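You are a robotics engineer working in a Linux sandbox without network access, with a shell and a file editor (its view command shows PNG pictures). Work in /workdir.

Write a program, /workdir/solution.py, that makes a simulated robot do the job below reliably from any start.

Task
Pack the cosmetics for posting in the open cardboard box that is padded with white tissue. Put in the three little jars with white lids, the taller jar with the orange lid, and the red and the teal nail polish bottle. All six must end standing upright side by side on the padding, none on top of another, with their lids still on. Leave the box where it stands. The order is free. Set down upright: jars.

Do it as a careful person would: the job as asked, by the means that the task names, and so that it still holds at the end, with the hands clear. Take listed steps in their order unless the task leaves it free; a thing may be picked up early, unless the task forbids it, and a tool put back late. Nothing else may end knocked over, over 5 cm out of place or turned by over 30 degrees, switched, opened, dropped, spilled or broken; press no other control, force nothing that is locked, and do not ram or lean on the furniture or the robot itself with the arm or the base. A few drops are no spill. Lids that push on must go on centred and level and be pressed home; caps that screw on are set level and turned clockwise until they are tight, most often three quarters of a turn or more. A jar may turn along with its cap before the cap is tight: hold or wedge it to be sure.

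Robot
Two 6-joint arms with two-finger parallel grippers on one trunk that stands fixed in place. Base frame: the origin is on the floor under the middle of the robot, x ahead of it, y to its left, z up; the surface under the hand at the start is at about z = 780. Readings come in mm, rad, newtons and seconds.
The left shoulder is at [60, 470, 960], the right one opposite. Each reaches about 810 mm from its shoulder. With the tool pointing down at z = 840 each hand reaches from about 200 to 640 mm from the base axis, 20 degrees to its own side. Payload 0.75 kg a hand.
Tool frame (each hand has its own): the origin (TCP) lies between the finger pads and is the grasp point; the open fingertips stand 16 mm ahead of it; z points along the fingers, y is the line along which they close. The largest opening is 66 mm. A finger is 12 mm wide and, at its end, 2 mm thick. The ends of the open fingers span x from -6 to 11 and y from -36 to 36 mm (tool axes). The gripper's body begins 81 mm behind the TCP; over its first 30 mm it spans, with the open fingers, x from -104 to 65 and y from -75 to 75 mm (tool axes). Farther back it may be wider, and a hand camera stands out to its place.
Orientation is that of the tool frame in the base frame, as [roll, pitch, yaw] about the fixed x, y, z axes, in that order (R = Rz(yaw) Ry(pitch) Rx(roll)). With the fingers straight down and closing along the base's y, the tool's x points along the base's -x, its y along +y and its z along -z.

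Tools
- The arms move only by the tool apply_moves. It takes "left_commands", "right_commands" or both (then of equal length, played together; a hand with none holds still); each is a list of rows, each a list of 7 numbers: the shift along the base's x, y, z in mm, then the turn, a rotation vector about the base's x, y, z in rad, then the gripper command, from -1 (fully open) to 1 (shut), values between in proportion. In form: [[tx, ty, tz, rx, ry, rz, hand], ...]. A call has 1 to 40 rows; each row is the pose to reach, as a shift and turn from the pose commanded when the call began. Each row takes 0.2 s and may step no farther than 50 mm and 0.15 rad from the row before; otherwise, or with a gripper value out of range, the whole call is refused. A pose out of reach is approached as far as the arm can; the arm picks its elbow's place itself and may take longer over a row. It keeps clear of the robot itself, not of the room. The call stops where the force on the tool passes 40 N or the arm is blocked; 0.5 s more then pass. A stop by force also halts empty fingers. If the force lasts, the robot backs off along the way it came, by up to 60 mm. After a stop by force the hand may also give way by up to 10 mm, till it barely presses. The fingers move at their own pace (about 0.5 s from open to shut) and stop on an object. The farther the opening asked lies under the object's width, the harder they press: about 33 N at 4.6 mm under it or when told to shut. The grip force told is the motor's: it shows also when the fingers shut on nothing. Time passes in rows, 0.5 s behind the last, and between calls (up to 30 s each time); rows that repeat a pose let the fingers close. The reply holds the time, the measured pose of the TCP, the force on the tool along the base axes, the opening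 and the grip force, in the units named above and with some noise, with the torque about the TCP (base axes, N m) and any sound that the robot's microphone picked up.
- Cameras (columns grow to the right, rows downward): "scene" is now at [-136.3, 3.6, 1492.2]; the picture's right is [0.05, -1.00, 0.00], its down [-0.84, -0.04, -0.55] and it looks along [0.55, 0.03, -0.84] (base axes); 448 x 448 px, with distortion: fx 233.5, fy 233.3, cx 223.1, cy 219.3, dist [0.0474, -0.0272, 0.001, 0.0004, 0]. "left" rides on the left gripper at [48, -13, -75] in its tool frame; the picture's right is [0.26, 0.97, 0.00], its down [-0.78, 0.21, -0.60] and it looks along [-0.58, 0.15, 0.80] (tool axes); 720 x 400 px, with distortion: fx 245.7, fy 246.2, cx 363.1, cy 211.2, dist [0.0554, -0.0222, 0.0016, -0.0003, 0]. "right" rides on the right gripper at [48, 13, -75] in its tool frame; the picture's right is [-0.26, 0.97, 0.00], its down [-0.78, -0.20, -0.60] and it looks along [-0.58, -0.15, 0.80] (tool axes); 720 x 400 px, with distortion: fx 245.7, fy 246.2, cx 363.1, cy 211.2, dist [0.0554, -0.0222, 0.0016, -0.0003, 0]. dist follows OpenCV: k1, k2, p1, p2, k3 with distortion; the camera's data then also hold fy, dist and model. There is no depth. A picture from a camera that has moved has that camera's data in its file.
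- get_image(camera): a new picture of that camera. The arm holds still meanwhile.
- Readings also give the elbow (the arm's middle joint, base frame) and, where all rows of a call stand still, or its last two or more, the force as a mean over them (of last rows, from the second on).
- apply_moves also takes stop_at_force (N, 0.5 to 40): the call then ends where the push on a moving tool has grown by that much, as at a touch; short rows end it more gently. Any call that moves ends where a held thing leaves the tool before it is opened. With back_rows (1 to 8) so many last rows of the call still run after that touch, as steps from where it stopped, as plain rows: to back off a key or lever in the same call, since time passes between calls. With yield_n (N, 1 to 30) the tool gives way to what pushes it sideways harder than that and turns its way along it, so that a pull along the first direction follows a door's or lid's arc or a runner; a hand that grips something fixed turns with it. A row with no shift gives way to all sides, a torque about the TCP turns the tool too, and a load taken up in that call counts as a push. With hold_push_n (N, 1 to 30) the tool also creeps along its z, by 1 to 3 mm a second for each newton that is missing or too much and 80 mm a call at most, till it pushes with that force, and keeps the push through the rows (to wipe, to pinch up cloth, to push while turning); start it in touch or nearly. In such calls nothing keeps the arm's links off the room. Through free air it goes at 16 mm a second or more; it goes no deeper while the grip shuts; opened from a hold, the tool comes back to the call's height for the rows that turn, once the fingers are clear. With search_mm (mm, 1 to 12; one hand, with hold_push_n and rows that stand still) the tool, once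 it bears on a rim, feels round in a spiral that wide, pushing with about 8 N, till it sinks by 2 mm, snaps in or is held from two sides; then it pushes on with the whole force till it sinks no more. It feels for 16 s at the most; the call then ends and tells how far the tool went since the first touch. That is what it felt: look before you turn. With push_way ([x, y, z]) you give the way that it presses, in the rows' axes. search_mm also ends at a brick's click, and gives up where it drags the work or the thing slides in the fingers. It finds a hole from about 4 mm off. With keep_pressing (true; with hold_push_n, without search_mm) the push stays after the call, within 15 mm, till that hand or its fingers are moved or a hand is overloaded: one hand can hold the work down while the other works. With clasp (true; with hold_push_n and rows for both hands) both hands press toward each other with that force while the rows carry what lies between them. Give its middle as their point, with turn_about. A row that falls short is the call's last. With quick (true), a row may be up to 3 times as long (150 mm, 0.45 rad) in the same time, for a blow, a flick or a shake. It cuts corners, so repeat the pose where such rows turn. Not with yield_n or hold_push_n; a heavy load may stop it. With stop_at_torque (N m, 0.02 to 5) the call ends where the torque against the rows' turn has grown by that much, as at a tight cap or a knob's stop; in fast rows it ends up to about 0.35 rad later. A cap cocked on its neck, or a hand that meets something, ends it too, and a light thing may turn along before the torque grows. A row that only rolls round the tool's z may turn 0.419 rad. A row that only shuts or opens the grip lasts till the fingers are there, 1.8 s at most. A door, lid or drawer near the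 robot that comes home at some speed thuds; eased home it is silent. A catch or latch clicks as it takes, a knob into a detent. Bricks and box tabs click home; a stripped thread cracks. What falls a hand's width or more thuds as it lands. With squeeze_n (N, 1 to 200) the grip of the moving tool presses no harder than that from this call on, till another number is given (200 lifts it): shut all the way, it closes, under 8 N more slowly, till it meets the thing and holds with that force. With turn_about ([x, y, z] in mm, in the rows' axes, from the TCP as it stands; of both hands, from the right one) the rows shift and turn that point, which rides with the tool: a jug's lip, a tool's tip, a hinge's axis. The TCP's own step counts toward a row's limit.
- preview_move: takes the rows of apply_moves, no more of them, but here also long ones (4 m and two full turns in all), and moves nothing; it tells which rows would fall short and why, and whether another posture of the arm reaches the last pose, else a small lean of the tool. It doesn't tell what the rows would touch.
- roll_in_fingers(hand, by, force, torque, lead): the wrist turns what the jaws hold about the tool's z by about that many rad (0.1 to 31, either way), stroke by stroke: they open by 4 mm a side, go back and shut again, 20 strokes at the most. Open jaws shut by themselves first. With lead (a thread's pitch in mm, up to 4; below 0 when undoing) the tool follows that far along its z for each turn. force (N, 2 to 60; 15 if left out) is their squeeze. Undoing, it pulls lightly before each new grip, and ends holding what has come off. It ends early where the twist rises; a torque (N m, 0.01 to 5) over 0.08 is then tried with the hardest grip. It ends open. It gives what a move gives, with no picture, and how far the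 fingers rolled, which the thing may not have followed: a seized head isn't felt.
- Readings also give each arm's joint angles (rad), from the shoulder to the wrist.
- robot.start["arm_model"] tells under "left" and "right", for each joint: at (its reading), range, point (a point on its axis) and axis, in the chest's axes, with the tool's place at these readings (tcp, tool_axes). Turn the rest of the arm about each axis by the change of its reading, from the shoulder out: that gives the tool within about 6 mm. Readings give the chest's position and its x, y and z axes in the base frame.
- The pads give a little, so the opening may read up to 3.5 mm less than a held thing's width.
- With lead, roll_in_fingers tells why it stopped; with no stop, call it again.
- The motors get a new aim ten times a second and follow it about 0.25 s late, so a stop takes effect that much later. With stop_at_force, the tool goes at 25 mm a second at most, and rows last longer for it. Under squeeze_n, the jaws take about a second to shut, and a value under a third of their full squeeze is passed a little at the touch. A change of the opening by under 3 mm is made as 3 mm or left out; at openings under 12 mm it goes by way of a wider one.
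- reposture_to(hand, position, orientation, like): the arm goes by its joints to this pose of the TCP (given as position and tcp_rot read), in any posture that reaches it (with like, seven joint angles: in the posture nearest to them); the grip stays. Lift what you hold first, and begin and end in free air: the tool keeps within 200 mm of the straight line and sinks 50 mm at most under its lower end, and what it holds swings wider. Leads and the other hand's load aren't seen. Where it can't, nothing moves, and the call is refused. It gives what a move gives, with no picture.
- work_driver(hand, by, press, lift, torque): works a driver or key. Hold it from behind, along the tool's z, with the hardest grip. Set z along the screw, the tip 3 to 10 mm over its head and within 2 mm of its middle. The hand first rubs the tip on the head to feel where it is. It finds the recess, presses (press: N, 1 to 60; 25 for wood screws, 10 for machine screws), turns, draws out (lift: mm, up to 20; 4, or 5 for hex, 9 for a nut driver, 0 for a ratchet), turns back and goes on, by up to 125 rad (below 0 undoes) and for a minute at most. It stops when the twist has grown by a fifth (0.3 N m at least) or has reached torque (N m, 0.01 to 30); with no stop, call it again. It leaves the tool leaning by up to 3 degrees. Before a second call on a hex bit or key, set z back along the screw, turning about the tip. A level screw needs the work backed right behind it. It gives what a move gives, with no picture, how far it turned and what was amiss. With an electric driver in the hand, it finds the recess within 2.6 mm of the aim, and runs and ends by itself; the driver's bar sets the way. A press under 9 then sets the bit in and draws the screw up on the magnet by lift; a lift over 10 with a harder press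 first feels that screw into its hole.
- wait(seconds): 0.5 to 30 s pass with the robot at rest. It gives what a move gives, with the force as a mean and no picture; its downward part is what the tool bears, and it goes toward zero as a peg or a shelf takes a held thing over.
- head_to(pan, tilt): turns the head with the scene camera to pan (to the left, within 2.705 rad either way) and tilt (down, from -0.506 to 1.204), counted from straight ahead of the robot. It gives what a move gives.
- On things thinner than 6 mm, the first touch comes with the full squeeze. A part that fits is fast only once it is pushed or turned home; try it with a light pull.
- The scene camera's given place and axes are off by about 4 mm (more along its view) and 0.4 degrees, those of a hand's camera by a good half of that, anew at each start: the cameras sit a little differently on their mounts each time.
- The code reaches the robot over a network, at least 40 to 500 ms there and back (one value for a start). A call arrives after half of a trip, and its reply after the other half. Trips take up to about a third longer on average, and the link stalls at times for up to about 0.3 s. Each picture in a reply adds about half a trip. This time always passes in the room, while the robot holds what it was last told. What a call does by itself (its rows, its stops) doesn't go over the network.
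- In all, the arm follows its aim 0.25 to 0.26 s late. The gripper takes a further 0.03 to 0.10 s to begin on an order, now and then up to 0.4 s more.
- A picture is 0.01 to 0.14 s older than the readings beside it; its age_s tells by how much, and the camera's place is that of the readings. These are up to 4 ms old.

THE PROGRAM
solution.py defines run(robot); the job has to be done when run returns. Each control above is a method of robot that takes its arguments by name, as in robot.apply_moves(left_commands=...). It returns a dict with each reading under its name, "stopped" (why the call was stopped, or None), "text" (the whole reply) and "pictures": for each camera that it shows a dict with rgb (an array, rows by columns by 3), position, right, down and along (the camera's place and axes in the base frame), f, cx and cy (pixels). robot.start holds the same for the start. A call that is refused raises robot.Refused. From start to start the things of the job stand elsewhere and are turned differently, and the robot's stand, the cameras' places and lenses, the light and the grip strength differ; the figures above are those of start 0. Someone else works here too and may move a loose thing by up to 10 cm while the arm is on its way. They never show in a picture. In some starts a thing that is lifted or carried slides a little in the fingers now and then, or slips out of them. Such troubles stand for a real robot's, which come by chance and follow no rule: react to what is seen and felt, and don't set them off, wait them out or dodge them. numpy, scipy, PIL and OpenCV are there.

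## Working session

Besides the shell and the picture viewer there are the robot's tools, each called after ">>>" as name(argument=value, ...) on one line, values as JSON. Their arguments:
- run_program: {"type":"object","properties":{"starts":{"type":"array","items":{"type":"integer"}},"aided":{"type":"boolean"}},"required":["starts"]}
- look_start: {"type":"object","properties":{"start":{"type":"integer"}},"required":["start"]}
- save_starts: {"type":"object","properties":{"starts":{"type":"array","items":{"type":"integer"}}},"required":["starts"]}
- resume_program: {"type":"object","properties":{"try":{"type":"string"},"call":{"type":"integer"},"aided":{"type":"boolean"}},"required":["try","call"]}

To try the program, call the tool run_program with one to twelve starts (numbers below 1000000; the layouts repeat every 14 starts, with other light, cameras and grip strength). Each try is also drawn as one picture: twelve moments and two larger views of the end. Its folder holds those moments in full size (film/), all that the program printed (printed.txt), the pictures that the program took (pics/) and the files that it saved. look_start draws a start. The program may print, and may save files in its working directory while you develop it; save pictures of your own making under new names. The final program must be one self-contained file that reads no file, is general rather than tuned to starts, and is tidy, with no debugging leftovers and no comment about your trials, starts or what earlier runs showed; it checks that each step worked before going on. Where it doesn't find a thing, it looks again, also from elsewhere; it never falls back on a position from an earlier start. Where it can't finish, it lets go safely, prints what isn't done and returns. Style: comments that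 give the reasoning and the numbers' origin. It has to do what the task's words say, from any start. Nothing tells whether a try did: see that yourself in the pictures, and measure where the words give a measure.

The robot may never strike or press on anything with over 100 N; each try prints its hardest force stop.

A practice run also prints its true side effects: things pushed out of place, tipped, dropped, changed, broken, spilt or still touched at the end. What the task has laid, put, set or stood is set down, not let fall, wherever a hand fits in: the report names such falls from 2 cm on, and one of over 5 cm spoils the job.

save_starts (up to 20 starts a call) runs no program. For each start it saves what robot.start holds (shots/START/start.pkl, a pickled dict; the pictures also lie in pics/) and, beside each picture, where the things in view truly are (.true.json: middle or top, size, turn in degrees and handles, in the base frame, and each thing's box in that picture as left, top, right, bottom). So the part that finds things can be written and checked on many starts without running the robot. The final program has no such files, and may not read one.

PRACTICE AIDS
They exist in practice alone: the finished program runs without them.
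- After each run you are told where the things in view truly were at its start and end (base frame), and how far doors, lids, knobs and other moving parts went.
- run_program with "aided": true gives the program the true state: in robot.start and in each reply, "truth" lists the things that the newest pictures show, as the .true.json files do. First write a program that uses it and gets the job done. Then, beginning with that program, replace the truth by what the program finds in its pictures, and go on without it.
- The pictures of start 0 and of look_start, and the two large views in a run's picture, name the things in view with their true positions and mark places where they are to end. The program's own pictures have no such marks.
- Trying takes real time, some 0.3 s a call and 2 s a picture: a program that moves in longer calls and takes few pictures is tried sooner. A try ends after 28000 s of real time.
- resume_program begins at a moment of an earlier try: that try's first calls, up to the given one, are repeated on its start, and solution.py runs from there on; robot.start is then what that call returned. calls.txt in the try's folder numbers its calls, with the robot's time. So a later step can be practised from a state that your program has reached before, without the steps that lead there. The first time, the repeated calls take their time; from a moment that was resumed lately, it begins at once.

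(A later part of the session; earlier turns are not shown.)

```bash
cd /workdir && sh build.sh && wc -l solution.py src/*.py && cat src/a_head.py && cat src/b_see.py
```

```text
1392 solution.py
  1392 solution.py
   118 src/a_head.py
   335 src/b_see.py
   256 src/c_hand.py
   228 src/d_plan.py
   430 src/e_job.py
    25 src/z_dev.py
  2784 total
"""Pack six cosmetics upright, side by side, into the padded cardboard box.

The head camera finds the box and the items to about a centimetre. The arms'
readings are off by some millimetres and degrees, so each grasp and each descent
into the box is aimed with the camera of the hand that makes it. The hand is
almost as wide as the box, so spots and hand poses are planned for all items
together. An item that slips out or has been moved is looked for again, and stood
up if it lies. Units: mm, rad, N; base frame unless said otherwise.
"""
import cv2
import numpy as np
from scipy.optimize import least_squares, linear_sum_assignment
from scipy.spatial.transform import Rotation

TABLE = 780.0                               # height of the table top, as given
BOX_HALF = np.array([116.0, 59.0])          # half length and width of the box, outside
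BOX_INNER = np.array([111.0, 54.0])         # the same inside: the walls are 5 mm thick
RIM, FLOOR = TABLE + 72, TABLE + 3          # of the box; the tissue gives way fully
TISSUE = TABLE + 36                         # the tissue closes over what is lower than this
# The strip of table that the arms work on, as centre and half size.
WORK_AREA = np.array([345.0, 0.0]), np.array([165.0, 430.0])
UP = np.array([0.0, 0.0, 1.0])
RNG = np.random.default_rng(0)


class Item:
    """One thing to pack: its measures, and what is known of it at present."""

    def __init__(self, name, colour, body, cap, neck, height, grip):
        self.name, self.colour = name, colour
        self.body, self.cap = body, cap      # half widths of the body and of the lid or cap
        self.neck, self.height = neck, height        # where the lid begins and ends
        self.grip = grip                     # height of the TCP above its foot when it is held
        self.bottle = cap < body
        self.radius = 1.16 * body if self.bottle else cap        # a bottle is a rounded square
        self.shows_in_box = FLOOR + height > TISSUE
        self.opening = 2 * cap + 17          # leaves the fingers room for the aim's error
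        self.foot, self.axis = None, UP      # middle of its bottom, and the way to its top
        self.last = None                     # where it was when it was last known
        self.spot = None                     # where it is packed, in the box's axes
        self.in_doubt = False                # packed, but not seen standing afterwards
        self.bumps = []                      # spots where its way down was blocked
        self.setbacks = 0

    def settle(self, foot, axis):
        self.foot, self.axis, self.last = foot, axis, (foot + axis * self.height / 2)[:2]

    @property
    def top(self):
        return self.foot + self.height * self.axis

    @property
    def lying(self):
        return self.foot is not None and self.axis[2] < 0.5

    def hull(self):
        """Its foot, its top, and rings of points round foot, neck and top."""
        angles = np.linspace(0, 2 * np.pi, 12, endpoint=False)
        rings = [np.c_[radius * np.cos(angles), radius * np.sin(angles), 0 * angles + z]
                 for radius, z in ((self.radius, 0), (self.radius, self.neck), (self.cap, self.height))]
        points = np.vstack([0 * UP, self.height * UP, *rings])
        return self.foot + points @ turn(np.cross(UP, self.axis) * np.pi / 2).T

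    def prisms(self, foot, axis=UP):
        """Upright cylinders (x, y, radius, top) that cover it; feet may come as columns."""
        if axis[2] < 0.5:
            return [(*(foot + axis * along)[:2], self.radius, foot[2] + self.radius)
                    for along in np.linspace(10, self.height - 10, 3)]
        cap = [(foot[0], foot[1], self.cap, foot[2] + self.height)]
        return cap + [(foot[0], foot[1], self.radius, foot[2] + self.neck)] * self.bottle


def cosmetics():
    """The items with their measured sizes, in packing order.

    Low ones go first, as the hand has to go deepest for them. The fingertips reach
    to 7 mm above a little jar's foot, to 4 mm above a bottle's shoulder, and past the tall jar's lid.
    """
    return [Item('lip balm', 'white', 18.5, 19, 12, 26, 23),
            Item('brow wax', 'white', 19.5, 20, 16, 30, 24),
            Item('eye cream', 'white', 21, 22, 26, 40, 30),
            Item('red nail polish', 'red', 15.5, 9, 40, 72, 60),
            Item('teal nail polish', 'teal', 15.5, 9, 40, 72, 60),
            Item('night cream', 'orange', 22.5, 24.5, 67, 97, 72)]


def turn(vector):
    """Rotation matrix of a rotation vector, or matrices of many."""
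    return Rotation.from_rotvec(vector).as_matrix()


def turn_vector(matrix):
    return Rotation.from_matrix(matrix).as_rotvec()


def wrap(angle, period=2 * np.pi):
    return (angle + period / 2) % period - period / 2


def bearing(vector):
    return np.arctan2(vector[..., 1], vector[..., 0])


def box_to_base(box, spot):
    """Base x, y of points given in the axes of the box (x, y, yaw)."""
    return box[:2] + spot @ turn(UP * box[2])[:2, :2].T


def base_to_box(box, point):
    return (point[..., :2] - box[:2]) @ turn(UP * box[2])[:2, :2]


def rim_corners(box):
    return np.c_[box_to_base(box, BOX_HALF * [[1, 1], [1, -1], [-1, -1], [-1, 1]]), np.full(4, RIM)]


def in_box(box, point):
    return (abs(base_to_box(box, point)) < BOX_HALF).all(-1)


# ------------------------------------------------------------------- seeing

def step_up(value, at, width):
    """Soft threshold: 0 well under `at`, 1 well over it."""
    return 0.5 + 0.5 * np.tanh((value - at) / width)


class View:
    """One picture, freed of distortion, with its camera's pose and colour maps."""

    def __init__(self, picture, eye=None, axes=None):
        self.eye = np.array(picture['position'], float) if eye is None else eye
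        self.axes = np.array([picture['right'], picture['down'], picture['along']], float).T if axes is None else axes
        self.focal = np.array([picture['f'], picture['fy']])
        self.middle = np.array([picture['cx'], picture['cy']])
        lens = np.array([[picture['f'], 0, picture['cx']], [0, picture['fy'], picture['cy']], [0, 0, 1]])
        dist = np.array(picture['dist'], float)
        rgb = np.asarray(picture['rgb'], np.float32)
        self.rgb = cv2.GaussianBlur(cv2.undistort(rgb, lens, dist), (0, 0), 0.6)
        # 1 where the picture shows the room, 0 on its border and on the robot's own hand.
        self.free = (cv2.undistort(np.ones(rgb.shape[:2], np.float32), lens, dist) > 0.99).astype(np.float32)

    def read_colours(self):
        """Rate colours as log ratios to the wooden top, which cancels light and colour cast."""
        log = np.log(self.rgb + 8)
        grid = self.grid(*WORK_AREA, 6, TABLE)
        seen = self.sample(log, grid)[self.sample(self.free, grid) > 0.99]
        # Wood is neither dark nor neutral; the box, the floor and the robot are one or both.
        wood = seen[(seen.mean(1) > np.log(70)) & (seen[:, 0] - seen[:, 2] > 0.08)]
        wood = np.median(wood if len(wood) > 20 else log.reshape(-1, 3), axis=0)
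        red, green, blue = (log - wood).transpose(2, 0, 1)
        bright, warm, tint = (red + green + blue) / 3, red - blue, green - (red + blue) / 2
        # Thresholds lie half way between the wood (0) and each colour's own value.
        neutral = step_up(-warm, 0.08, 0.06) * step_up(warm, -0.45, 0.08) * step_up(-abs(tint), -0.1, 0.04)
        self.colour = {
            'pale': neutral * step_up(bright, -0.55, 0.15),
            'white': neutral * step_up(bright, 0.1, 0.15),
            'black': step_up(-np.maximum(red, green), 0.6, 0.25),
            'orange': step_up(warm, 0.35, 0.15) * step_up(tint + 0.25 * warm, -0.03, 0.07),
            'red': step_up(red - green, 0.5, 0.2) * step_up(-tint - 0.25 * warm, 0.0, 0.1),
            'teal': step_up(green - red, 0.4, 0.2),
            'other': step_up(np.hypot(warm, 2 * tint), 0.15, 0.06)}
        # For edges plain values are used, as logs would shift a blurred edge to its dark side.
        red, green, blue = (self.rgb / np.exp(wood)).transpose(2, 0, 1)
        self.grey = (red + green + blue) / 3
        black = -np.maximum(np.maximum(red, green), blue)
        self.cap_image = {'white': blue, 'orange': red - blue, 'red': black, 'teal': black}

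    def pixels(self, points):
        local = (points - self.eye) @ self.axes
        return self.middle + self.focal * local[..., :2] / np.maximum(local[..., 2:], 1.0)

    def sample(self, image, points):
        """Values of an image at a two-dimensional array of points in the room."""
        return cv2.remap(image, self.pixels(points).astype(np.float32), None, cv2.INTER_LINEAR)

    def hide(self, points, margin):
        """Mark what the convex body round these points covers, and `margin` px more."""
        hull = cv2.convexHull(self.pixels(points).clip(-5000, 5000).astype(np.int32))
        cv2.fillConvexPoly(self.free, hull, 0)
        cv2.polylines(self.free, [hull], True, 0, 2 * margin + 1)

    @staticmethod
    def grid(centre, half, pitch, z):
        steps = [np.arange(-n, n + 1) * pitch for n in np.ceil(np.broadcast_to(half, 2) / pitch)]
        x, y = np.meshgrid(centre[0] + steps[0], centre[1] + steps[1], indexing='ij')
        return np.dstack([x, y, np.full_like(x, z)])

    def match(self, colour, grid, inside, around):
        """For each grid point: the colour's share inside a shape less its share round it."""
        seen = self.sample(self.colour[colour] * self.free, grid)
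        kernel = inside / inside.sum() - around / around.sum()
        return cv2.filter2D(seen, -1, kernel.astype(np.float32), borderType=cv2.BORDER_REPLICATE)


def fit_outline(view, image, outline, guess, sigma, slack):
    """Fit a known outline to the edges of an image.

    outline(pose) gives points, their tangents (anticlockwise from above) and
    whether the image falls outward (1), rises (-1) or may do either (0). `sigma`
    is how far each number of the pose may be off the guess, `slack` how far (mm)
    the real edges may stray from the model.
    Returns the pose and the share of the visible outline that lies on edges.
    """
    guess, size = np.array(guess, float), len(guess)
    sigma = np.maximum(sigma, 1e-6)
    pose, share = guess.copy(), 0.0
    for spread in (1.0, 0.3, 0.1, 0.0):
        points, tangents, sign = outline(pose)
        at = view.pixels(points)
        along = view.pixels(points + 0.1 * tangents) - at
        normal = along[:, ::-1] * [-1, 1] / (np.linalg.norm(along, axis=1)[:, None] + 1e-9)
        # How many pixels each point moves outward for one sigma of each parameter.
        gain = np.array([((view.pixels(outline(pose + step / 100)[0]) - at) * normal).sum(1) * 100
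                         for step in np.diag(sigma)]).T
        band = 1.0 + slack * view.focal[0] / np.linalg.norm(points - view.eye, axis=1)
        span = min(np.median(2.5 * spread * np.linalg.norm(gain, axis=1) + 2 * band) + 2, 80)
        offsets = np.arange(-span, span, 0.5)
        lines = (at[:, None] + offsets[:, None] * normal[:, None]).astype(np.float32)
        free = cv2.remap(view.free, lines, None, cv2.INTER_LINEAR) > 0.99
        visible = free[:, len(offsets) // 2]
        if visible.sum() < 10:
            return guess, 0.0
        # The four strongest edges across each point, to a fraction of a pixel.
        slope = -np.gradient(cv2.GaussianBlur(cv2.remap(image, lines, None, cv2.INTER_CUBIC), (7, 1), 1.2), 0.5, axis=1)
        slope = np.where(sign[:, None] == 0, abs(slope), sign[:, None] * slope)
        before, here, after = slope[:, :-2], slope[:, 1:-1], slope[:, 2:]
        peak = np.where((here > before) & (here >= after) & free[:, 1:-1], here, 0).clip(0)
        where = offsets[1:-1] + 0.25 * (after - before) / np.maximum(2 * here - before - after, 1e-9)
        best = np.argsort(-peak, axis=1)[:, :4]
        peak, where = np.take_along_axis(peak, best, 1), np.take_along_axis(where, best, 1)
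        # Wood grain and noise slope by under 0.02 of the wood's brightness a pixel.
        weight = step_up(peak, 0.03, 0.015) * np.sqrt(peak / (peak[:, :1] + 1e-9))

        def support(shifts, width):
            miss = ((shifts @ gain.T)[..., None] - where) / width[:, None]
            return weight * (1 - miss ** 2).clip(0)

        # A random search finds the right edges; least squares then settles on them.
        start = (pose - guess) / sigma
        tries = np.vstack([np.zeros(size), RNG.normal(size=(1500 if spread else 0, size)) * spread])
        width = band + 0.3 * spread * np.linalg.norm(gain, axis=1)
        shift = tries[np.argmax(support(tries, width).max(2).sum(1) - ((start + tries) ** 2).sum(1))]
        for _ in range(4):
            near = support(shift, width)
            trust = near.max(1) * 4 / band ** 2
            target = where[np.arange(len(where)), near.argmax(1)]
            shift = np.linalg.solve(gain.T * trust @ gain + np.eye(size), gain.T @ (trust * target) - start)
        pose = pose + shift * sigma
        share = float(np.mean(support(shift, band).max(1)[visible] > 0.3))
    return pose, share


def fit_cap(view, item, top, sigma, far_sign=1):
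    """Fit an upright item's cap; the pose is the middle of its top and its relative oversize."""
    angles = np.linspace(0, 2 * np.pi, 48, endpoint=False)
    outward = np.c_[np.cos(angles), np.sin(angles), 0 * angles]
    facing = outward @ (view.eye - top) > item.cap
    # Toward the camera the cap ends at its neck, but the shaded side of a white lid is as dark as the wood.
    drop = np.outer(facing * (item.colour != 'white'), UP) * (item.height - item.neck)

    def outline(pose):
        return pose[:3] + outward * item.cap * (1 + pose[3]) - drop, np.cross(UP, outward), np.where(facing, 1, far_sign)

    return fit_outline(view, view.cap_image[item.colour], outline, [*top, 0], sigma, 0.2)


def colour_share(view, item, top):
    """How much of an upright jar's lid, or of a bottle's upper body, shows the item's colour."""
    radius, z = (item.body, top[2] - item.height + 0.8 * item.neck) if item.bottle else (0.6 * item.cap, top[2])
    grid = view.grid(top, radius, radius / 8, z)
    free = view.sample(view.free, grid)
    share = (view.sample(view.colour[item.colour], grid) * free).sum() / (free.sum() + 1)
    return share * (3 if item.bottle else 1)         # cap and glints may cover most of a bottle


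def peaks(grid, score, centre, half):
    """The places within `half` of `centre` where a score peaks, with the scores, best first."""
    found = (score == cv2.dilate(score, np.ones((15, 15)))) & (score > 0.2)
    found &= (abs(grid[..., :2] - centre) <= half).all(2)
    order = np.argsort(-score[found])
    return list(zip(grid[found][order, :2], score[found][order]))


def patches(view, colour, radius, centre, half, z):
    """A 2 mm grid at this height, and how well a round patch of the colour suits each point."""
    grid = view.grid(centre, half + 34, 2.0, z)
    distance = np.linalg.norm(view.grid((0, 0), 34, 2.0, 0), axis=2)
    return grid, view.match(colour, grid, distance < radius, abs(distance - radius - 6) < 4).clip(0)


def search_standing(view, item, centre, half, floor):
    """Places where the colours suit the item standing on `floor`."""
    if item.bottle:                          # a coloured body under a black cap
        grid, body = patches(view, item.colour, item.body, centre, half, floor + item.neck / 2)
        _, cap = patches(view, 'black', item.cap, centre, half, floor + (item.neck + item.height) / 2)
        return peaks(grid, np.sqrt(body * (cap + 0.2)), centre, half)
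    height = item.height if item.colour == 'white' else (item.neck + item.height) / 2
    return peaks(*patches(view, item.colour, item.cap, centre, half, floor + height), centre, half)


def search_colour(view, item, centre, half):
    """Places where the item's own colour shows, whichever way up it is."""
    radius = item.body if item.bottle else 0.8 * item.cap
    return peaks(*patches(view, item.colour, radius, centre, half, TABLE + item.body), centre, half)


def sight(view, item, foot, within, depth=8):
    """The middle of the top of an item that stands near `foot`, or None if it doesn't show.

    `depth` is how far the camera's height may be off.
    """
    places = [foot[:2]] + [xy for xy, _ in search_standing(view, item, foot[:2], within, foot[2])[:2]]
    # A bottle's cap may mirror the lamp, and then its top can be lighter than what is behind it.
    for far_sign in (1, 0) if item.bottle else (1,):
        for xy in places:
            pose, share = fit_cap(view, item, np.r_[xy, foot[2] + item.height], [3, 3, depth, 0], far_sign)
            log('   sight', item.name, pose[:3] - foot - item.height * UP, round(share, 2), round(colour_share(view, item, pose[:3]), 2))
            if share > 0.6 and colour_share(view, item, pose[:3]) > 0.3:
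                return pose[:3]
    return None


def place_standing(view, group, box):
    """Place the items of one colour that the head's view shows standing beside the box.

    One that was known before counts only where it last was: from so far off a moved
    or fallen thing is easily mistaken, and the hands will look for it.
    """
    first, rated = group[0], []
    for xy, score in search_standing(view, first, *WORK_AREA, TABLE):
        if score > 0.35 and not in_box(box, xy):
            size = 0.1 * (first.colour == 'white')
            pose, share = fit_cap(view, first, np.r_[xy, TABLE + first.height], [4, 4, 0, size])
            # A white thing that is not round, or not white all over, rates under a lid.
            if share > 0.5:
                rated.append((share * min(colour_share(view, first, pose[:3]), 1) + score / 3, pose))
    lids = [pose for _, pose in sorted(rated, key=lambda lid: -lid[0])[:len(group)]]
    # White lids differ only in size and height, and so in how large they look.
    costs, feet = np.zeros((len(group), len(lids))), {}
    for i, item in enumerate(group):
        item.foot = None
        nearer = (view.eye[2] - TABLE - item.height) / (view.eye[2] - TABLE - first.height)
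        for j, pose in enumerate(lids):
            feet[i, j] = np.r_[view.eye[:2] + (pose[:2] - view.eye[:2]) * nearer, TABLE]
            moved = item.last is not None and np.linalg.norm(feet[i, j][:2] - item.last) > 12
            costs[i, j] = (1 + pose[3] - item.cap / first.cap / nearer) ** 2 + moved
    for i, j in zip(*linear_sum_assignment(costs)):
        if costs[i, j] < 1:
            group[i].settle(feet[i, j], UP)


def cylinder_depth(eyes, rays, axes, low, high, radius):
    """How far each ray goes to each cylinder, or infinity; `eyes` is the eye from each one's foot."""
    along, start = axes @ rays.T + 1e-6, (eyes * axes).sum(1, keepdims=True)
    a, b = 1 - along ** 2, eyes @ rays.T - start * along
    root = np.sqrt((b ** 2 - a * ((eyes ** 2).sum(1, keepdims=True) - start ** 2 - radius ** 2)).clip(0))
    ends = (low - start) / along, (high - start) / along
    near, far = np.maximum((-b - root) / a, np.minimum(*ends)), np.minimum((root - b) / a, np.maximum(*ends))
    return np.where(near < far, near, np.inf)


def fit_lying(view, item, xy, floor):
    """Fit the item, on its side with its coloured part near `xy`, by comparing colours.

    Returns its foot, its axis and how like it the picture is there: 1 if body and cap
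    both show their colours all over and nowhere round about, 0 or less if they don't.
    """
    grid = view.grid(xy, item.height, 2.0, floor + item.body)
    free = view.sample(view.free, grid) > 0.99
    rays = grid[free] - view.eye
    rays = (rays / np.linalg.norm(rays, axis=1)[:, None]).astype(np.float32)
    names = (item.colour, 'black') if item.bottle else ('other', item.colour)
    body, cap = (view.sample(view.colour[name], grid)[free] for name in names)
    # A jar's body is only known not to be wood, which much else isn't either.
    votes = (2 * body - 1, 2 * cap - 1) if item.bottle else (0.25 * (2 * body * (1 - cap) - 1), 2 * cap - 1)
    middle = item.neck / 2 if item.bottle else (item.neck + item.height) / 2

    def render(poses, more=0):
        axes = np.c_[np.cos(poses[:, 2]), np.sin(poses[:, 2]), 0 * poses[:, 2]]
        feet = np.c_[poses[:, :2], np.full(len(poses), floor + item.body)] - middle * axes
        depths = [cylinder_depth(np.float32(view.eye - feet), rays, np.float32(axes), low - more, high + more, r + more)
                  for low, high, r in ((0, item.neck, item.body), (item.neck, item.height, item.cap))]
        return feet, axes, depths[0] < depths[1], depths[1] < depths[0]

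    poses = np.c_[np.tile(xy, (72, 1)), np.radians(np.arange(0, 360, 5))]
    for spread in (1.0, 0.6, 0.3, 0.15, 0.08):
        _, _, on_body, on_cap = render(poses)
        best = poses[np.argsort(-(on_body @ votes[0] + on_cap @ votes[1]))[:6]]
        poses = np.vstack([best, np.repeat(best, 11, 0) + RNG.normal(size=(66, 3)) * [7, 7, 0.3] * spread])
    feet, axes, on_body, on_cap = render(best[:1])
    around = np.logical_or(*render(best[:1], 7)[2:]) & ~np.logical_or(*render(best[:1], 2)[2:])
    if min(on_body.sum(), on_cap.sum(), around.sum()) < 30:
        return feet[0], axes[0], 0.0
    stray = (np.maximum(body, cap) if item.bottle else cap)[around[0]].mean()
    return feet[0], axes[0], float(min(body[on_body[0]].mean(), cap[on_cap[0]].mean()) - stray)


def fit_box(view, box, sigma, pivot):
    """Fit the box's rim: its x, y, z and yaw, and the camera's two tilts about the point `pivot`."""
    corners = np.array([[1, -1], [1, 1], [-1, 1], [-1, -1], [1, -1]]) * (BOX_INNER + 0.3)
    spots, tangents = [], []
    for a, b in zip(corners, corners[1:]):
        length = np.linalg.norm(b - a)
        for s in np.arange(8, length - 7, 5):
            spots.append([*(a + (b - a) * s / length), 0])
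            tangents.append([*((b - a) / length), 0])

    def outline(pose):
        axes, tilt = turn(UP * pose[3]), turn([*pose[4:], 0])
        points, along = pivot + (pose[:3] + spots @ axes.T - pivot) @ tilt, tangents @ axes.T @ tilt
        # Where the dark inner face of a wall shows, the picture brightens at the rim.
        inner_face = ((view.eye - points) * np.cross(UP, along)).sum(1) > 10
        return points, along, np.where(inner_face, -1, 0)

    return fit_outline(view, view.grey, outline, [*box[:2], RIM, box[2], 0, 0], sigma, 1.2)


def refit_box(view, box, within, tcp):
    """The box near `box` in a hand's view and the rim's height as seen, or None.

    With the arm's posture the hand tilts by a degree or two that no reading shows, which
    would shift far parts of the rim by a centimetre. So the view is set level by the rim.
    """
    # Many guesses are tried, since the print on the walls has rim-like edges too.
    guesses = view.grid(box, within, 9.0, box[2]).reshape(-1, 3)
    fits = [fit_box(view, guess, [3.5, 3.5, 3, 0.025, 0.0175, 0.0175], tcp) for guess in guesses]
    # Where the picture leaves a choice, the nearer place wins.
    pose, share = max(fits, key=lambda fit: fit[1] - 0.11 * np.linalg.norm(fit[0][:2] - box[:2]) / within)
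    log('   box', np.r_[pose[:2] - box[:2], pose[2] - RIM, np.degrees(pose[3:] - [box[2], 0, 0])], round(share, 2))
    if share < 0.65:
        return None
    tilt = turn([*pose[4:], 0])
    view.eye, view.axes = tcp + tilt @ (view.eye - tcp), tilt @ view.axes
    return pose[[0, 1, 3]], pose[2]


def search_box(view):
    """Find the box as a pale rectangle of its size, then fit its rim; None if it isn't seen."""
    pitch, best = 4.0, (0.0, None)
    # Padding and outer walls make one pale patch, which lies a little under half the box's height.
    grid = view.grid(WORK_AREA[0], WORK_AREA[1] + 60, pitch, TABLE + 8)
    offsets = view.grid((0, 0), 160, pitch, 0)[..., :2]
    allowed = (abs(grid[..., :2] - WORK_AREA[0]) <= WORK_AREA[1]).all(2)
    for yaw in np.radians(np.arange(0, 180, 5)):
        outside = (abs(base_to_box(np.array([0, 0, yaw]), offsets)) - BOX_HALF).max(2)
        score = view.match('pale', grid, outside < 0, abs(outside - 20) < 10) * allowed
        if score.max() > best[0]:
            best = score.max(), np.r_[grid.reshape(-1, 3)[score.argmax(), :2], yaw]
    if best[0] < 0.3:
        return None
    pose, share = fit_box(view, best[1], [8, 8, 0, 0.06, 0, 0], view.eye)
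    return pose[[0, 1, 3]] if share > 0.5 else None
```

```bash
cd /workdir && cat src/c_hand.py && cat src/d_plan.py
```

```text
# ----------------------------------------------------------------- the hand

OPEN = 66.0                                  # largest opening
TIPS = 16.0                                  # the fingertips stand this far ahead of the TCP
PAD = 2.0                                    # the middle of the pads lies this far along the tool's x
CAMERA = np.array([48.0, 0.0, -75.0])        # about where either hand's camera sits
RELEASE = 9.0                                # the least opening beyond an item that frees it
# Points on the fingers' rail, on the camera, on the bracket opposite it and on the wrist.
BODY = np.array([(x, y, -81) for x in (-32, 30) for y in (-75, -40, 40, 75)]
                + [(x, y, z) for x, z in ((65, -70), (45, -70), (-104, -81), (-70, -81)) for y in (-22, 22)]
                + [(x, y, -170) for x in (-50, 50) for y in (-25, 25)])
SHOULDER = {'left': np.array([60.0, 470.0, 960.0]), 'right': np.array([60.0, -470.0, 960.0])}
WRIST = 200.0                                # from the wrist's centre to the TCP (arm model)
ARM_WEIGHTS = np.array([1, 1, 1, WRIST, WRIST, WRIST])   # makes turns count like shifts
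LINKS = 606.0                                # upper arm and forearm together (arm model)


def tool_axes(yaw, lean):
    """Fingers down, leaning by `lean` toward the heading `yaw`, closing across that heading."""
    cos, sin, down, ahead = np.broadcast_arrays(np.cos(yaw), np.sin(yaw), np.cos(lean), np.sin(lean))
    rows = [-down * cos, -sin, ahead * cos, -down * sin, cos, ahead * sin, -ahead, 0 * cos, -down]
    return np.stack(rows, -1).reshape(*cos.shape, 3, 3)


def heading(axes):
    return wrap(bearing(axes[..., 1]) - np.pi / 2)


def leaning(axes):
    return np.arctan2(-axes[..., 2, 0], -axes[..., 2, 2])


def finger_points(width, side):
    """Points on a finger's back in tool axes, from its taper in the hand's pictures."""
    back = np.arange(0.0, 71, 10)
    y = side * (width / 2 + np.minimum(2 + 0.42 * back, 27))
    return np.vstack([np.c_[x, y, TIPS - back] for x in (-3 - 0.42 * back, 3 - 0.1 * back, 9 + 0.25 * back)])


def hand_points(width):
    return np.vstack([BODY, finger_points(width, 1), finger_points(width, -1)])


def finger_outline(pose):
    """The edges of the open fingers that stand against the table in the hand's picture."""
    points, tangents = [], []
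    for side in (1, -1):
        corners = np.array([[18, 51.7, -29], [8.3, 33.3, TIPS], [-1.2, 33, TIPS], [-18.8, 38.7, -29]]) * [1, side, 1]
        for a, b, count in zip(corners, corners[1:], (14, 8, 14)):
            points += [a + (b - a) * s for s in np.linspace(0.15, 0.85, count)]
            tangents += [side * (b - a) / np.linalg.norm(b - a)] * count
    return np.array(points) + pose, np.array(tangents), -np.ones(len(points))


class Arm:
    """One arm, moved and read in true coordinates as far as its calibration goes."""

    # Friction holds each joint until its aim is this far off, shoulder to wrist: half of
    # what the joint readings lose at each reversal. At the shoulder that is a centimetre.
    PLAY = np.array([0.002, 0.019, 0.006, 0.0005, 0.003, 0.0005])
    JOINTS = [0, 1, 3, 4, 5, 6]              # the third of the seven readings is a dummy

    def __init__(self, robot, side):
        self.robot, self.side = robot, side
        self.model = robot.start['arm_model'][side]
        self.zero_errors = np.zeros(6)       # true angle less reading, for each joint
        self.offset = np.zeros(3)            # shift into the frame of the head camera
        self.camera_shift = np.zeros(3)      # true place of the camera less the given one
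        self.camera_shifts, self.sightings = [], []
        self.box = None                      # the box as this arm's camera places it
        self.slack = self.push = np.zeros(6)         # each joint's aim less its angle
        self.opening = OPEN
        self.read(robot.start)
        # The hand's picture ends about along the tool's z. This is the normal of that edge.
        picture = robot.start['pictures'][side]
        edge = self.mount(picture)[1] @ [0, 1, 0.9 * picture['cy'] / picture['fy']]
        self.picture_edge = edge / edge[0]

    @property
    def shoulder(self):
        return SHOULDER[self.side] + self.offset

    def chain(self, angles):
        """Place and axes of the tool at these joint angles, and the Jacobian."""
        rotation, shift, points, axes = np.eye(3), np.zeros(3), [], []
        for joint, angle in zip(self.JOINTS, angles):
            point, axis = np.array(self.model['point'][joint]), np.array(self.model['axis'][joint])
            points.append(rotation @ point + shift)
            axes.append(rotation @ axis)
            rotation = rotation @ turn(axis * (angle - self.model['at'][joint]))
            shift = points[-1] - rotation @ point
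        tcp = rotation @ self.model['tcp'] + shift
        return tcp, rotation, np.vstack([np.cross(axes, tcp - np.array(points)).T, np.array(axes).T])

    def true_pose(self, reading, zero_errors, offset):
        position, axes, angles, told = reading
        true = self.chain(angles + zero_errors)
        return position + true[0] - told[0] + offset, true[1] @ told[1].T @ axes

    def read(self, reply):
        self.angles = np.array(reply[self.side + '_joint angles'])[self.JOINTS]
        self.reading = (np.array(reply[self.side + '_position'], float),
                        Rotation.from_euler('xyz', reply[self.side + '_tcp_rot']).as_matrix(),
                        self.angles, self.chain(self.angles))
        self.position, self.axes = self.true_pose(self.reading, self.zero_errors, self.offset)
        self.width = reply[self.side + '_gripper_width']

    def play(self, path):
        """Send a list of (angles, slack) as rows, with the present opening; False if stopped."""
        before = self.angles
        poses = [self.chain(angles + slack)[:2] for angles, slack in [(before, self.slack), *path]]
        grip = 1 - 2 * self.opening / OPEN
        for first in range(0, len(path), 40):
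            (origin, axes), *rest = poses[first:first + 41]
            rows = [np.r_[position - origin, turn_vector(turned @ axes.T), grip].tolist() for position, turned in rest]
            reply = self.robot.apply_moves(**{self.side + '_commands': rows})
            self.read(reply)
            if reply['stopped']:
                self.slack = np.zeros(6)
                return False
        # A joint that moved is at the end of its play; one that stuck has built up a push.
        angles, slack = path[-1]
        self.push = (slack + angles - self.angles).clip(-self.PLAY - 0.04, self.PLAY + 0.04)
        self.slack = np.where(abs(self.angles - before) > 0.003, slack.clip(-self.PLAY, self.PLAY), self.push)
        return True

    def reach_for(self, angles, position, axes):
        """Joint angles near the given ones that bring the chain to this pose."""
        for _ in range(2):
            tcp, turned, jacobian = self.chain(angles + self.zero_errors)
            lack = np.r_[position - tcp, turn_vector(axes @ turned.T)] * ARM_WEIGHTS
            jacobian = jacobian * ARM_WEIGHTS[:, None]
            # The slight damping only tells where the arm is stretched or the wrist straight.
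            angles = angles + np.linalg.solve(jacobian.T @ jacobian + 30 * np.eye(6), jacobian.T @ lack)
            angles[2] = max(angles[2], 0.5)          # the elbow is straight at 0.2
        return angles

    def move(self, position, axes):
        """Go straight to a pose; False if the arm was stopped.

        The rows ask for what the readings still lack, and each joint that reverses is
        sent through its play at once. Without that the tool strays by up to 20 mm.
        """
        shift, rotation = position - self.position, turn_vector(axes @ self.axes.T)
        # Under half of what a row may do, which leaves room for the play and carries gently.
        count = int(max(np.linalg.norm(shift) / 20, np.linalg.norm(rotation) / 0.07)) + 1
        origin, turned, _ = self.chain(self.angles + self.zero_errors)
        angles, slack, path = self.angles, self.slack, []
        for part in np.arange(1, count + 1) / count:
            after = self.reach_for(angles, origin + part * shift, turn(part * rotation) @ turned)
            way = np.sign(after - angles) * (abs(after - angles) > 0.0007)
            wanted = np.where(way * slack < self.PLAY * abs(way), way * self.PLAY, slack)
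            if not path and abs(wanted - slack).max() > 0.02:
                path += [(angles, (slack + wanted) / 2), (angles, wanted)]
            angles, slack = after, wanted
            path.append((angles, slack))
        # After a longer way the soft joints need about half a second more to come to rest.
        return self.play(path + path[-1:] * (3 if count > 2 else 0))

    def lower(self, xy, axes, z, fine_below):
        """Go straight down to `z` or to a touch; True at a touch.

        The force readings are blurred by friction, but a touch is plain in the height,
        which stops following. The soft joints press 0.5 to 1.4 N for each mm that it
        lacks. Where no touch is due, more must be lacking than the play can explain.
        """
        lack, straightening = 0.0, 3
        while self.position[2] > z + 1:
            height = self.position[2]
            step = min(np.clip(height - fine_below, 4, 4 if lack else 12), max(height - z, 2))
            if straightening and np.linalg.norm(xy - self.position[:2]) > 2.5 and height > fine_below:
                step, straightening = 4, straightening - 1
            if not self.move(np.r_[xy, height - step], axes):
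                return True
            gone = height - self.position[2]
            lack = 0.0 if gone > 0.6 * step else lack + step - gone
            if lack:                         # against a hindrance even a joint that moves is strained
                self.slack = self.push
            if lack > (7 if height < fine_below else 15):
                return True
        return False

    def grip(self, opening):
        """Take any push back, so that the hand won't drop, and set the fingers."""
        slack = self.slack.clip(-self.PLAY / 2, self.PLAY / 2)
        if (abs(self.slack) > self.PLAY + 0.004).any():
            self.play([(self.angles, (slack + self.slack) / 2), (self.angles, slack)])
        self.opening = min(opening, OPEN)
        self.play([(self.angles, self.slack)] * 3)           # the fingers take up to a second

    def picture(self):
        return self.robot.get_image(camera=self.side)['pictures'][self.side]

    def look(self):
        return self.view(self.picture())

    def mount(self, picture):
        """The camera's given place and axes in tool axes."""
        position, axes = self.reading[:2]
        return (axes.T @ (picture['position'] - position),
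                axes.T @ np.array([picture['right'], picture['down'], picture['along']]).T)

    def view(self, picture):
        """The hand's picture from where the camera truly is, with the fingers masked."""
        eye, axes = self.mount(picture)
        view = View(picture, self.position + self.axes @ (eye + self.camera_shift), self.axes @ axes)
        for side in (1, -1):
            finger = np.vstack([finger_points(self.width, side), [-19, side * (self.width / 2 + 4), -29]])
            view.hide(self.position + finger @ self.axes.T, 6)
        view.read_colours()
        return view

    def find_camera(self, picture):
        """Learn how far the camera is off its given place, by where it shows the open fingers."""
        view = self.view(picture)
        view.eye, view.axes = self.mount(picture)
        view.free[:] = 1
        pose, _ = fit_outline(view, view.grey, finger_outline, np.zeros(3), [1.5, 1.5, 2.5], 0.2)
        self.camera_shifts.append(-pose)
        self.camera_shift = np.median(self.camera_shifts, axis=0)

    def learn(self, view, marks):
        """Refit the joints' zero errors to all marks so far; returns where this view now has these.

        A mark is (its place by the head camera, its place in this view, its half width).
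        Constant errors in the joints explain the hand's true pose to a millimetre or two.
        """
        eye = self.axes.T @ (view.eye - self.position)
        self.sightings.append((self.reading, eye, [(tuple(place), radius, self.axes.T @ (seen - self.position))
                                                   for place, seen, radius in marks]))
        places = sorted({mark[0] for sighting in self.sightings for mark in sighting[2]})
        # What each unknown may come to: the joints' errors, the offset, and each place's
        # error. Among themselves the head camera has the caps to 2 mm.
        spread = np.r_[np.radians([1.2, 1, 1.2, 2, 2.5, 3]), 10, 10, 1.5, [2, 2] * len(places)]

        def misses(x):
            values, out = x * spread, [x]
            for reading, eye, marks in self.sightings:
                position, axes = self.true_pose(reading, values[:6], values[6:9])
                for place, radius, seen in marks:
                    nudge = values[9:].reshape(-1, 2)[places.index(place)]
                    miss = axes.T @ (np.r_[nudge, 0] + place - position) - seen
                    # The direction is good to a mm; the distance comes from the mark's
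                    # half width, which is good to a quarter of a pixel.
                    distance = np.linalg.norm(seen - eye)
                    ray = (seen - eye) / distance
                    blur = 1 + distance ** 2 / (4 * view.focal[0] * radius)
                    out += [miss - ray * (miss @ ray), [miss @ ray / blur]]
            return np.concatenate(out)

        values = least_squares(misses, 0 * spread, loss='soft_l1', f_scale=2, max_nfev=15).x * spread
        self.zero_errors, self.offset = values[:6], values[6:9]
        self.position, self.axes = self.true_pose(self.reading, self.zero_errors, self.offset)
        return [self.position + self.axes @ seen for _, _, seen in self.sightings[-1][2]]


# ----------------------------------------------------------------- planning
# The hand comes straight down, and all it could hit are upright prisms. So only its
# lowest pose needs checking. Poses come in arrays, and so do the gaps that they leave.

CARRY = 20.0                                 # a carried thing clears what it passes by this much
# Farther back the hand hides the item from its camera, farther on the camera gets too low.
LEANS = np.linspace(-0.2, 0.55, 11)


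def prism_gap(beside, above):
    """Least distance from a prism, given how far points are beside it and above its top."""
    return np.where((beside > 0) & (above > 0), np.sqrt(beside ** 2 + above ** 2), np.maximum(beside, above)).min(-1)


def posed(points, places, axes):
    """x, y and z of a body's points, with one row for each of its poses."""
    turned = (axes.reshape(-1, 3) @ points.T.astype(axes.dtype)).reshape(len(axes), 3, -1)
    return (turned + places[..., None]).transpose(1, 0, 2)


def item_gaps(points, prisms):
    return [prism_gap(np.sqrt((points[0] - x) ** 2 + (points[1] - y) ** 2) - radius, points[2] - top)
            for x, y, radius, top in prisms]


def wall_gap(points, inside):
    """The distance from the walls of a body given in the box's axes, inside or outside it."""
    u, v = abs(points[0]), abs(points[1])
    if inside:
        return prism_gap(np.minimum(BOX_INNER[0] - u, BOX_INNER[1] - v), points[2] - RIM)
    return prism_gap(np.maximum(u - BOX_HALF[0], v - BOX_HALF[1]), points[2] - RIM)


def risk(gaps):
    """One number to minimise: each 3 mm less of a gap counts e times more."""
    return sum(np.exp(-np.clip(gap, -60, 60) / 3) for gap in gaps)


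def posture_risk(shoulder, tcp, axes, rise):
    """How badly the arm suits a hand that has to get to `tcp` and to `rise` above it."""
    fingers = axes[..., 2]
    wrist = tcp - WRIST * fingers - shoulder
    out, low = np.hypot(wrist[:, 0], wrist[:, 1]), wrist[:, 2]
    outward = (fingers[:, :2] * wrist[:, :2]).sum(1) / out
    # Upper arm and forearm are alike, so the forearm dips by half the elbow's bend.
    slopes = [np.arctan2(z, out) - np.arccos(np.minimum(np.hypot(out, z) / LINKS, 1)) for z in (low, low + rise)]
    # Near a straight wrist its two rolling joints swing wildly; it folds by 2.2 rad at most.
    bend = np.sin(slopes[0]) * outward - np.cos(slopes[0]) * fingers[:, 2]
    fold = np.cos(slopes[1]) * outward + np.sin(slopes[1]) * fingers[:, 2]
    # Upright hands are liked a little better, and the last joint stays within 2 rad of its 3.
    roll = abs(wrap(heading(axes) - bearing(wrist)))
    return (risk([LINKS - 12 - np.hypot(out, low + rise), 60 * (bend - 0.2), 100 * (fold + 0.55)])
            + 0.3 * np.minimum(1 - fingers[:, 2] ** 2, 0.3) + 0.003 * roll ** 2 + 10 * (roll - 2).clip(0))


def rise_over(packed):
    """How far above the box's floor an item is carried in."""
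    return max([RIM - FLOOR] + [item.height for item in packed]) + CARRY + 3


def packing_risk(plans, todo, packed, release=RELEASE):
    """Risk of each plan: an array of (u, v, yaw, lean) for each item, in the box's axes."""
    total = 0
    standing = [(item, *item.spot) for item in packed]
    for (item, shoulder, grasp_risks), (u, v, yaw, lean) in zip(todo, plans.transpose(1, 2, 0)):
        axes = tool_axes(yaw, lean)
        tcp = np.c_[u, v, np.full_like(u, FLOOR + item.grip)] - PAD * axes[..., 0]
        hand = posed(hand_points(2 * item.cap + release), tcp, axes)
        gaps = [wall_gap(hand, True), np.minimum(BOX_INNER[0] - abs(u), BOX_INNER[1] - abs(v)) - item.radius - 1]
        gaps += [np.hypot(u - x, v - y) - 10 for x, y in item.bumps]
        for other, x, y in standing:
            gaps += item_gaps(hand, other.prisms((*np.float32([x, y]).reshape(2, -1, 1), FLOOR)))
            gaps.append(np.hypot(u - x, v - y) - item.radius - other.radius - 1)
        # The item stays upright, so it has to be picked up with the same lean.
        total = (total + risk(gaps) + np.interp(lean, LEANS, grasp_risks)
                 + posture_risk(shoulder, tcp, axes, rise_over(other for other, *_ in standing)))
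        standing.append((item, u, v))
    return total


def release_opening(step, entry, packed):
    """How wide to open in the box, so as to touch neither the item nor what is round it."""
    releases = np.arange(RELEASE, 18, 2)
    risks = [packing_risk(step[None, None], [entry], packed, release) + 2 * risk([release / 2]) for release in releases]
    return 2 * entry[0].cap + releases[np.argmin(risks)]


def plan_packing(todo, packed, hint=None):
    """Choose spot, heading and lean for all items still to pack, by evolving many plans.

    `todo` holds each item, its arm's shoulder in the box's axes and the risk of
    picking it up at each of LEANS. `hint` is an earlier plan to go on from.
    """
    count, rounds = 96, 200 * len(todo) // (1 if hint is None else 4)
    each = np.arange(count)
    headings = [bearing(-shoulder) for _, shoulder, _ in todo]

    def fresh():
        plans = RNG.uniform(-1, 1, (count, len(todo), 4)) * [85, 30, 1.5, 0.4]
        plans[..., 2] += headings
        return plans

    def rate(plans):
        plans[..., 3] = plans[..., 3].clip(LEANS[0], LEANS[-1])
        return packing_risk(plans.astype(np.float32), todo, packed)

    plans = fresh()
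    if hint is not None:
        plans[:count // 4] = hint
    risks = rate(plans)
    for step in range(rounds):
        trial = plans.copy()
        one, other = RNG.integers(0, len(todo), (2, count))
        kind = RNG.random(count)
        nudges = RNG.normal(size=plans.shape) * [20, 12, 0.6, 0.15] * np.exp(RNG.uniform(-3, 0, (count, 1, 1)))
        nudges *= RNG.random(plans.shape) < 0.6
        # Mostly one item is nudged; else it is placed anew, two swap spots, or all are nudged.
        trial[each, one] += nudges[each, one]
        trial[kind > 0.8] += nudges[kind > 0.8] / 4
        anew, swap = kind < 0.1, (kind > 0.1) & (kind < 0.2)
        trial[anew, one[anew]] = fresh()[anew, one[anew]]
        trial[swap, one[swap], :2] = plans[swap, other[swap], :2]
        trial[swap, other[swap], :2] = plans[swap, one[swap], :2]
        trial_risks = rate(trial)
        better = trial_risks < risks
        plans[better], risks[better] = trial[better], trial_risks[better]
        if step > rounds / 3 and step % (rounds // 12) == 0:      # the better half multiplies
            keep = np.tile(np.argsort(risks)[:count // 2], 2)
            plans, risks = plans[keep], risks[keep]
    log('   plan risk', risks.min())
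    return plans[risks.argmin()]


class Table:
    """What stands on the table, and how a hand gets at things there."""

    CLUTTER = TABLE + 55                     # the manicure things at the back are about so high

    def __init__(self, box, items):
        self.box, self.items = box, items
        # Between the places where the items first stand the table is free; 110 mm
        # behind the farthest, other things begin.
        places = np.array([box[:2]] + [item.last for item in items if item.last is not None])
        self.strip = places.min(0) - 20, places.max(0) + 20
        self.clutter = places[:, 0].max() + 110

    def prisms(self, but=None):
        found = []
        for item in self.items:
            if item.spot is not None:
                found += item.prisms(np.r_[box_to_base(self.box, item.spot), FLOOR])
            elif item.foot is not None and item is not but:
                found += item.prisms(item.foot, item.axis)
        return found

    def clear_height(self, points, way):
        """The TCP's height at which a body clears all that is within 30 mm of its way."""
        parts, height = np.linspace(0, 1, 12)[:, None], TABLE
        for (start, first), (end, last) in zip(way, way[1:]):
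            x, y, z = posed(points, (start + parts * (end - start)) * [1, 1, 0],
                            turn(parts * turn_vector(last @ first.T)) @ first)
            near_box = (abs(base_to_box(self.box, np.stack([x, y], -1))) < BOX_HALF + 30).all(-1)
            tops = [np.where(near_box, RIM + 3, TABLE), np.where(x > self.clutter - 30, self.CLUTTER, TABLE)]
            tops += [np.where(np.hypot(x - u, y - v) < radius + 30, top, TABLE) for u, v, radius, top in self.prisms()]
            height = max(height, (np.max(tops, axis=0) + CARRY - z).max())
        return height

    def crowding(self, item, points):
        """The risk that bodies at the item's place touch the box or something else."""
        x, y, z = points
        u, v = np.moveaxis(base_to_box(self.box, np.stack([x, y], -1)), -1, 0)
        gaps = np.array([wall_gap((u, v, z), False), *item_gaps(points, self.prisms(item))])
        # The things at the back have gaps between them, so their zone is only shunned.
        return risk(gaps - 4) + (10 - prism_gap(self.clutter - x, z - self.CLUTTER)).clip(0) / 30

    def hand_risk(self, item, shoulder, tcp, axes, opening):
        hand = posed(hand_points(opening), tcp, axes)
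        return (self.crowding(item, hand) + risk([hand[2, :, :len(BODY)].min(1) - TABLE - 6])
                + posture_risk(shoulder, tcp, axes, 115))

    def grasps(self, item, shoulder, leans):
        """For each lean: the best heading to take a standing item with, and its risk."""
        yaws = np.radians(np.arange(-180, 180, 5))
        axes = tool_axes(yaws, leans[:, None]).reshape(-1, 3, 3)
        risks = self.hand_risk(item, shoulder, item.foot + item.grip * UP - PAD * axes[..., 0], axes, item.opening)
        risks = risks.reshape(len(leans), -1)
        return yaws[risks.argmin(1)], risks.min(1)

    def plan_turning(self, item, shoulder, count=12000):
        """Choose among many random ways to take a lying item and to put it down again.

        Fingers that slant toward its foot by 45 degrees slant the other way once it
        stands. If it is only shifted, there must be room for that at its new place.
        Returns the tool's pose for taking, the foot and the tool's axes for putting,
        whether it then stands, and its width where it is taken.
        """
        upright, by_cap, flip = RNG.random(count) < 0.6, RNG.random(count) < 0.5, RNG.choice([-1, 1], count)
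        along = np.where(by_cap, (item.neck + item.height) / 2, 0.6 * item.neck)[:, None]
        width = 2 * np.where(by_cap, item.cap, item.body)
        tilt = RNG.uniform(-0.35, 0.35, count) * (RNG.random(count) < 0.3)       # away from a wall
        opening = min(2 * item.body + 20, OPEN)

        def side_grasp(foot, axis, slant, tilt):
            axes = turn(axis * tilt[:, None]) @ tool_axes(bearing(axis * flip[:, None]), -flip * slant)
            tcp = foot + axis * along - PAD * axes[..., 0]
            lowest = posed(hand_points(opening)[len(BODY):], 0 * tcp, axes)[2].min(1)
            tcp[:, 2] = np.maximum(tcp[:, 2], TABLE + 3 - lowest)
            return tcp, axes, self.hand_risk(item, shoulder, tcp, axes, opening)

        slant = np.where(upright, RNG.uniform(0.5, 1.05, count), RNG.uniform(-0.5, 0.5, count))
        tcp, axes, risks = side_grasp(item.foot, item.axis, slant, tilt)
        turns = (turn(UP * RNG.uniform(-np.pi, np.pi, (count, 1)))
                 @ turn(np.cross(item.axis, UP) * np.pi / 2 * upright[:, None]))
        low, high = np.clip(item.last - 130, *self.strip), np.clip(item.last + 130, *self.strip)
        feet = np.c_[RNG.uniform(low, high, (count, 2)), np.where(upright, TABLE, item.foot[2])]
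        feet[:, :2] -= (turns @ item.axis)[:, :2] * item.height / 2
        put = turns @ axes
        risks += self.hand_risk(item, shoulder, feet + np.einsum('nij,nj->ni', turns, tcp - item.foot), put, opening)
        # At its new place it needs room all round for the next grasp.
        middle = (item.foot + item.top) / 2
        risks += self.crowding(item, posed((item.hull() - middle) * 1.6 + middle - item.foot, feet, turns))
        lying_axes = np.where(upright[:, None], item.axis, turns @ item.axis)
        risks += np.where(upright, 0, 1 + side_grasp(feet, lying_axes, 0.6, 0 * tilt)[2])
        best = np.argmin(risks + 5 * tilt ** 2 + 0.001 * np.linalg.norm(feet[:, :2] - item.last, axis=1))
        log('   turning risk', risks[best], tilt[best])
        return (tcp[best], axes[best]), (feet[best], put[best]), upright[best], width[best]
```

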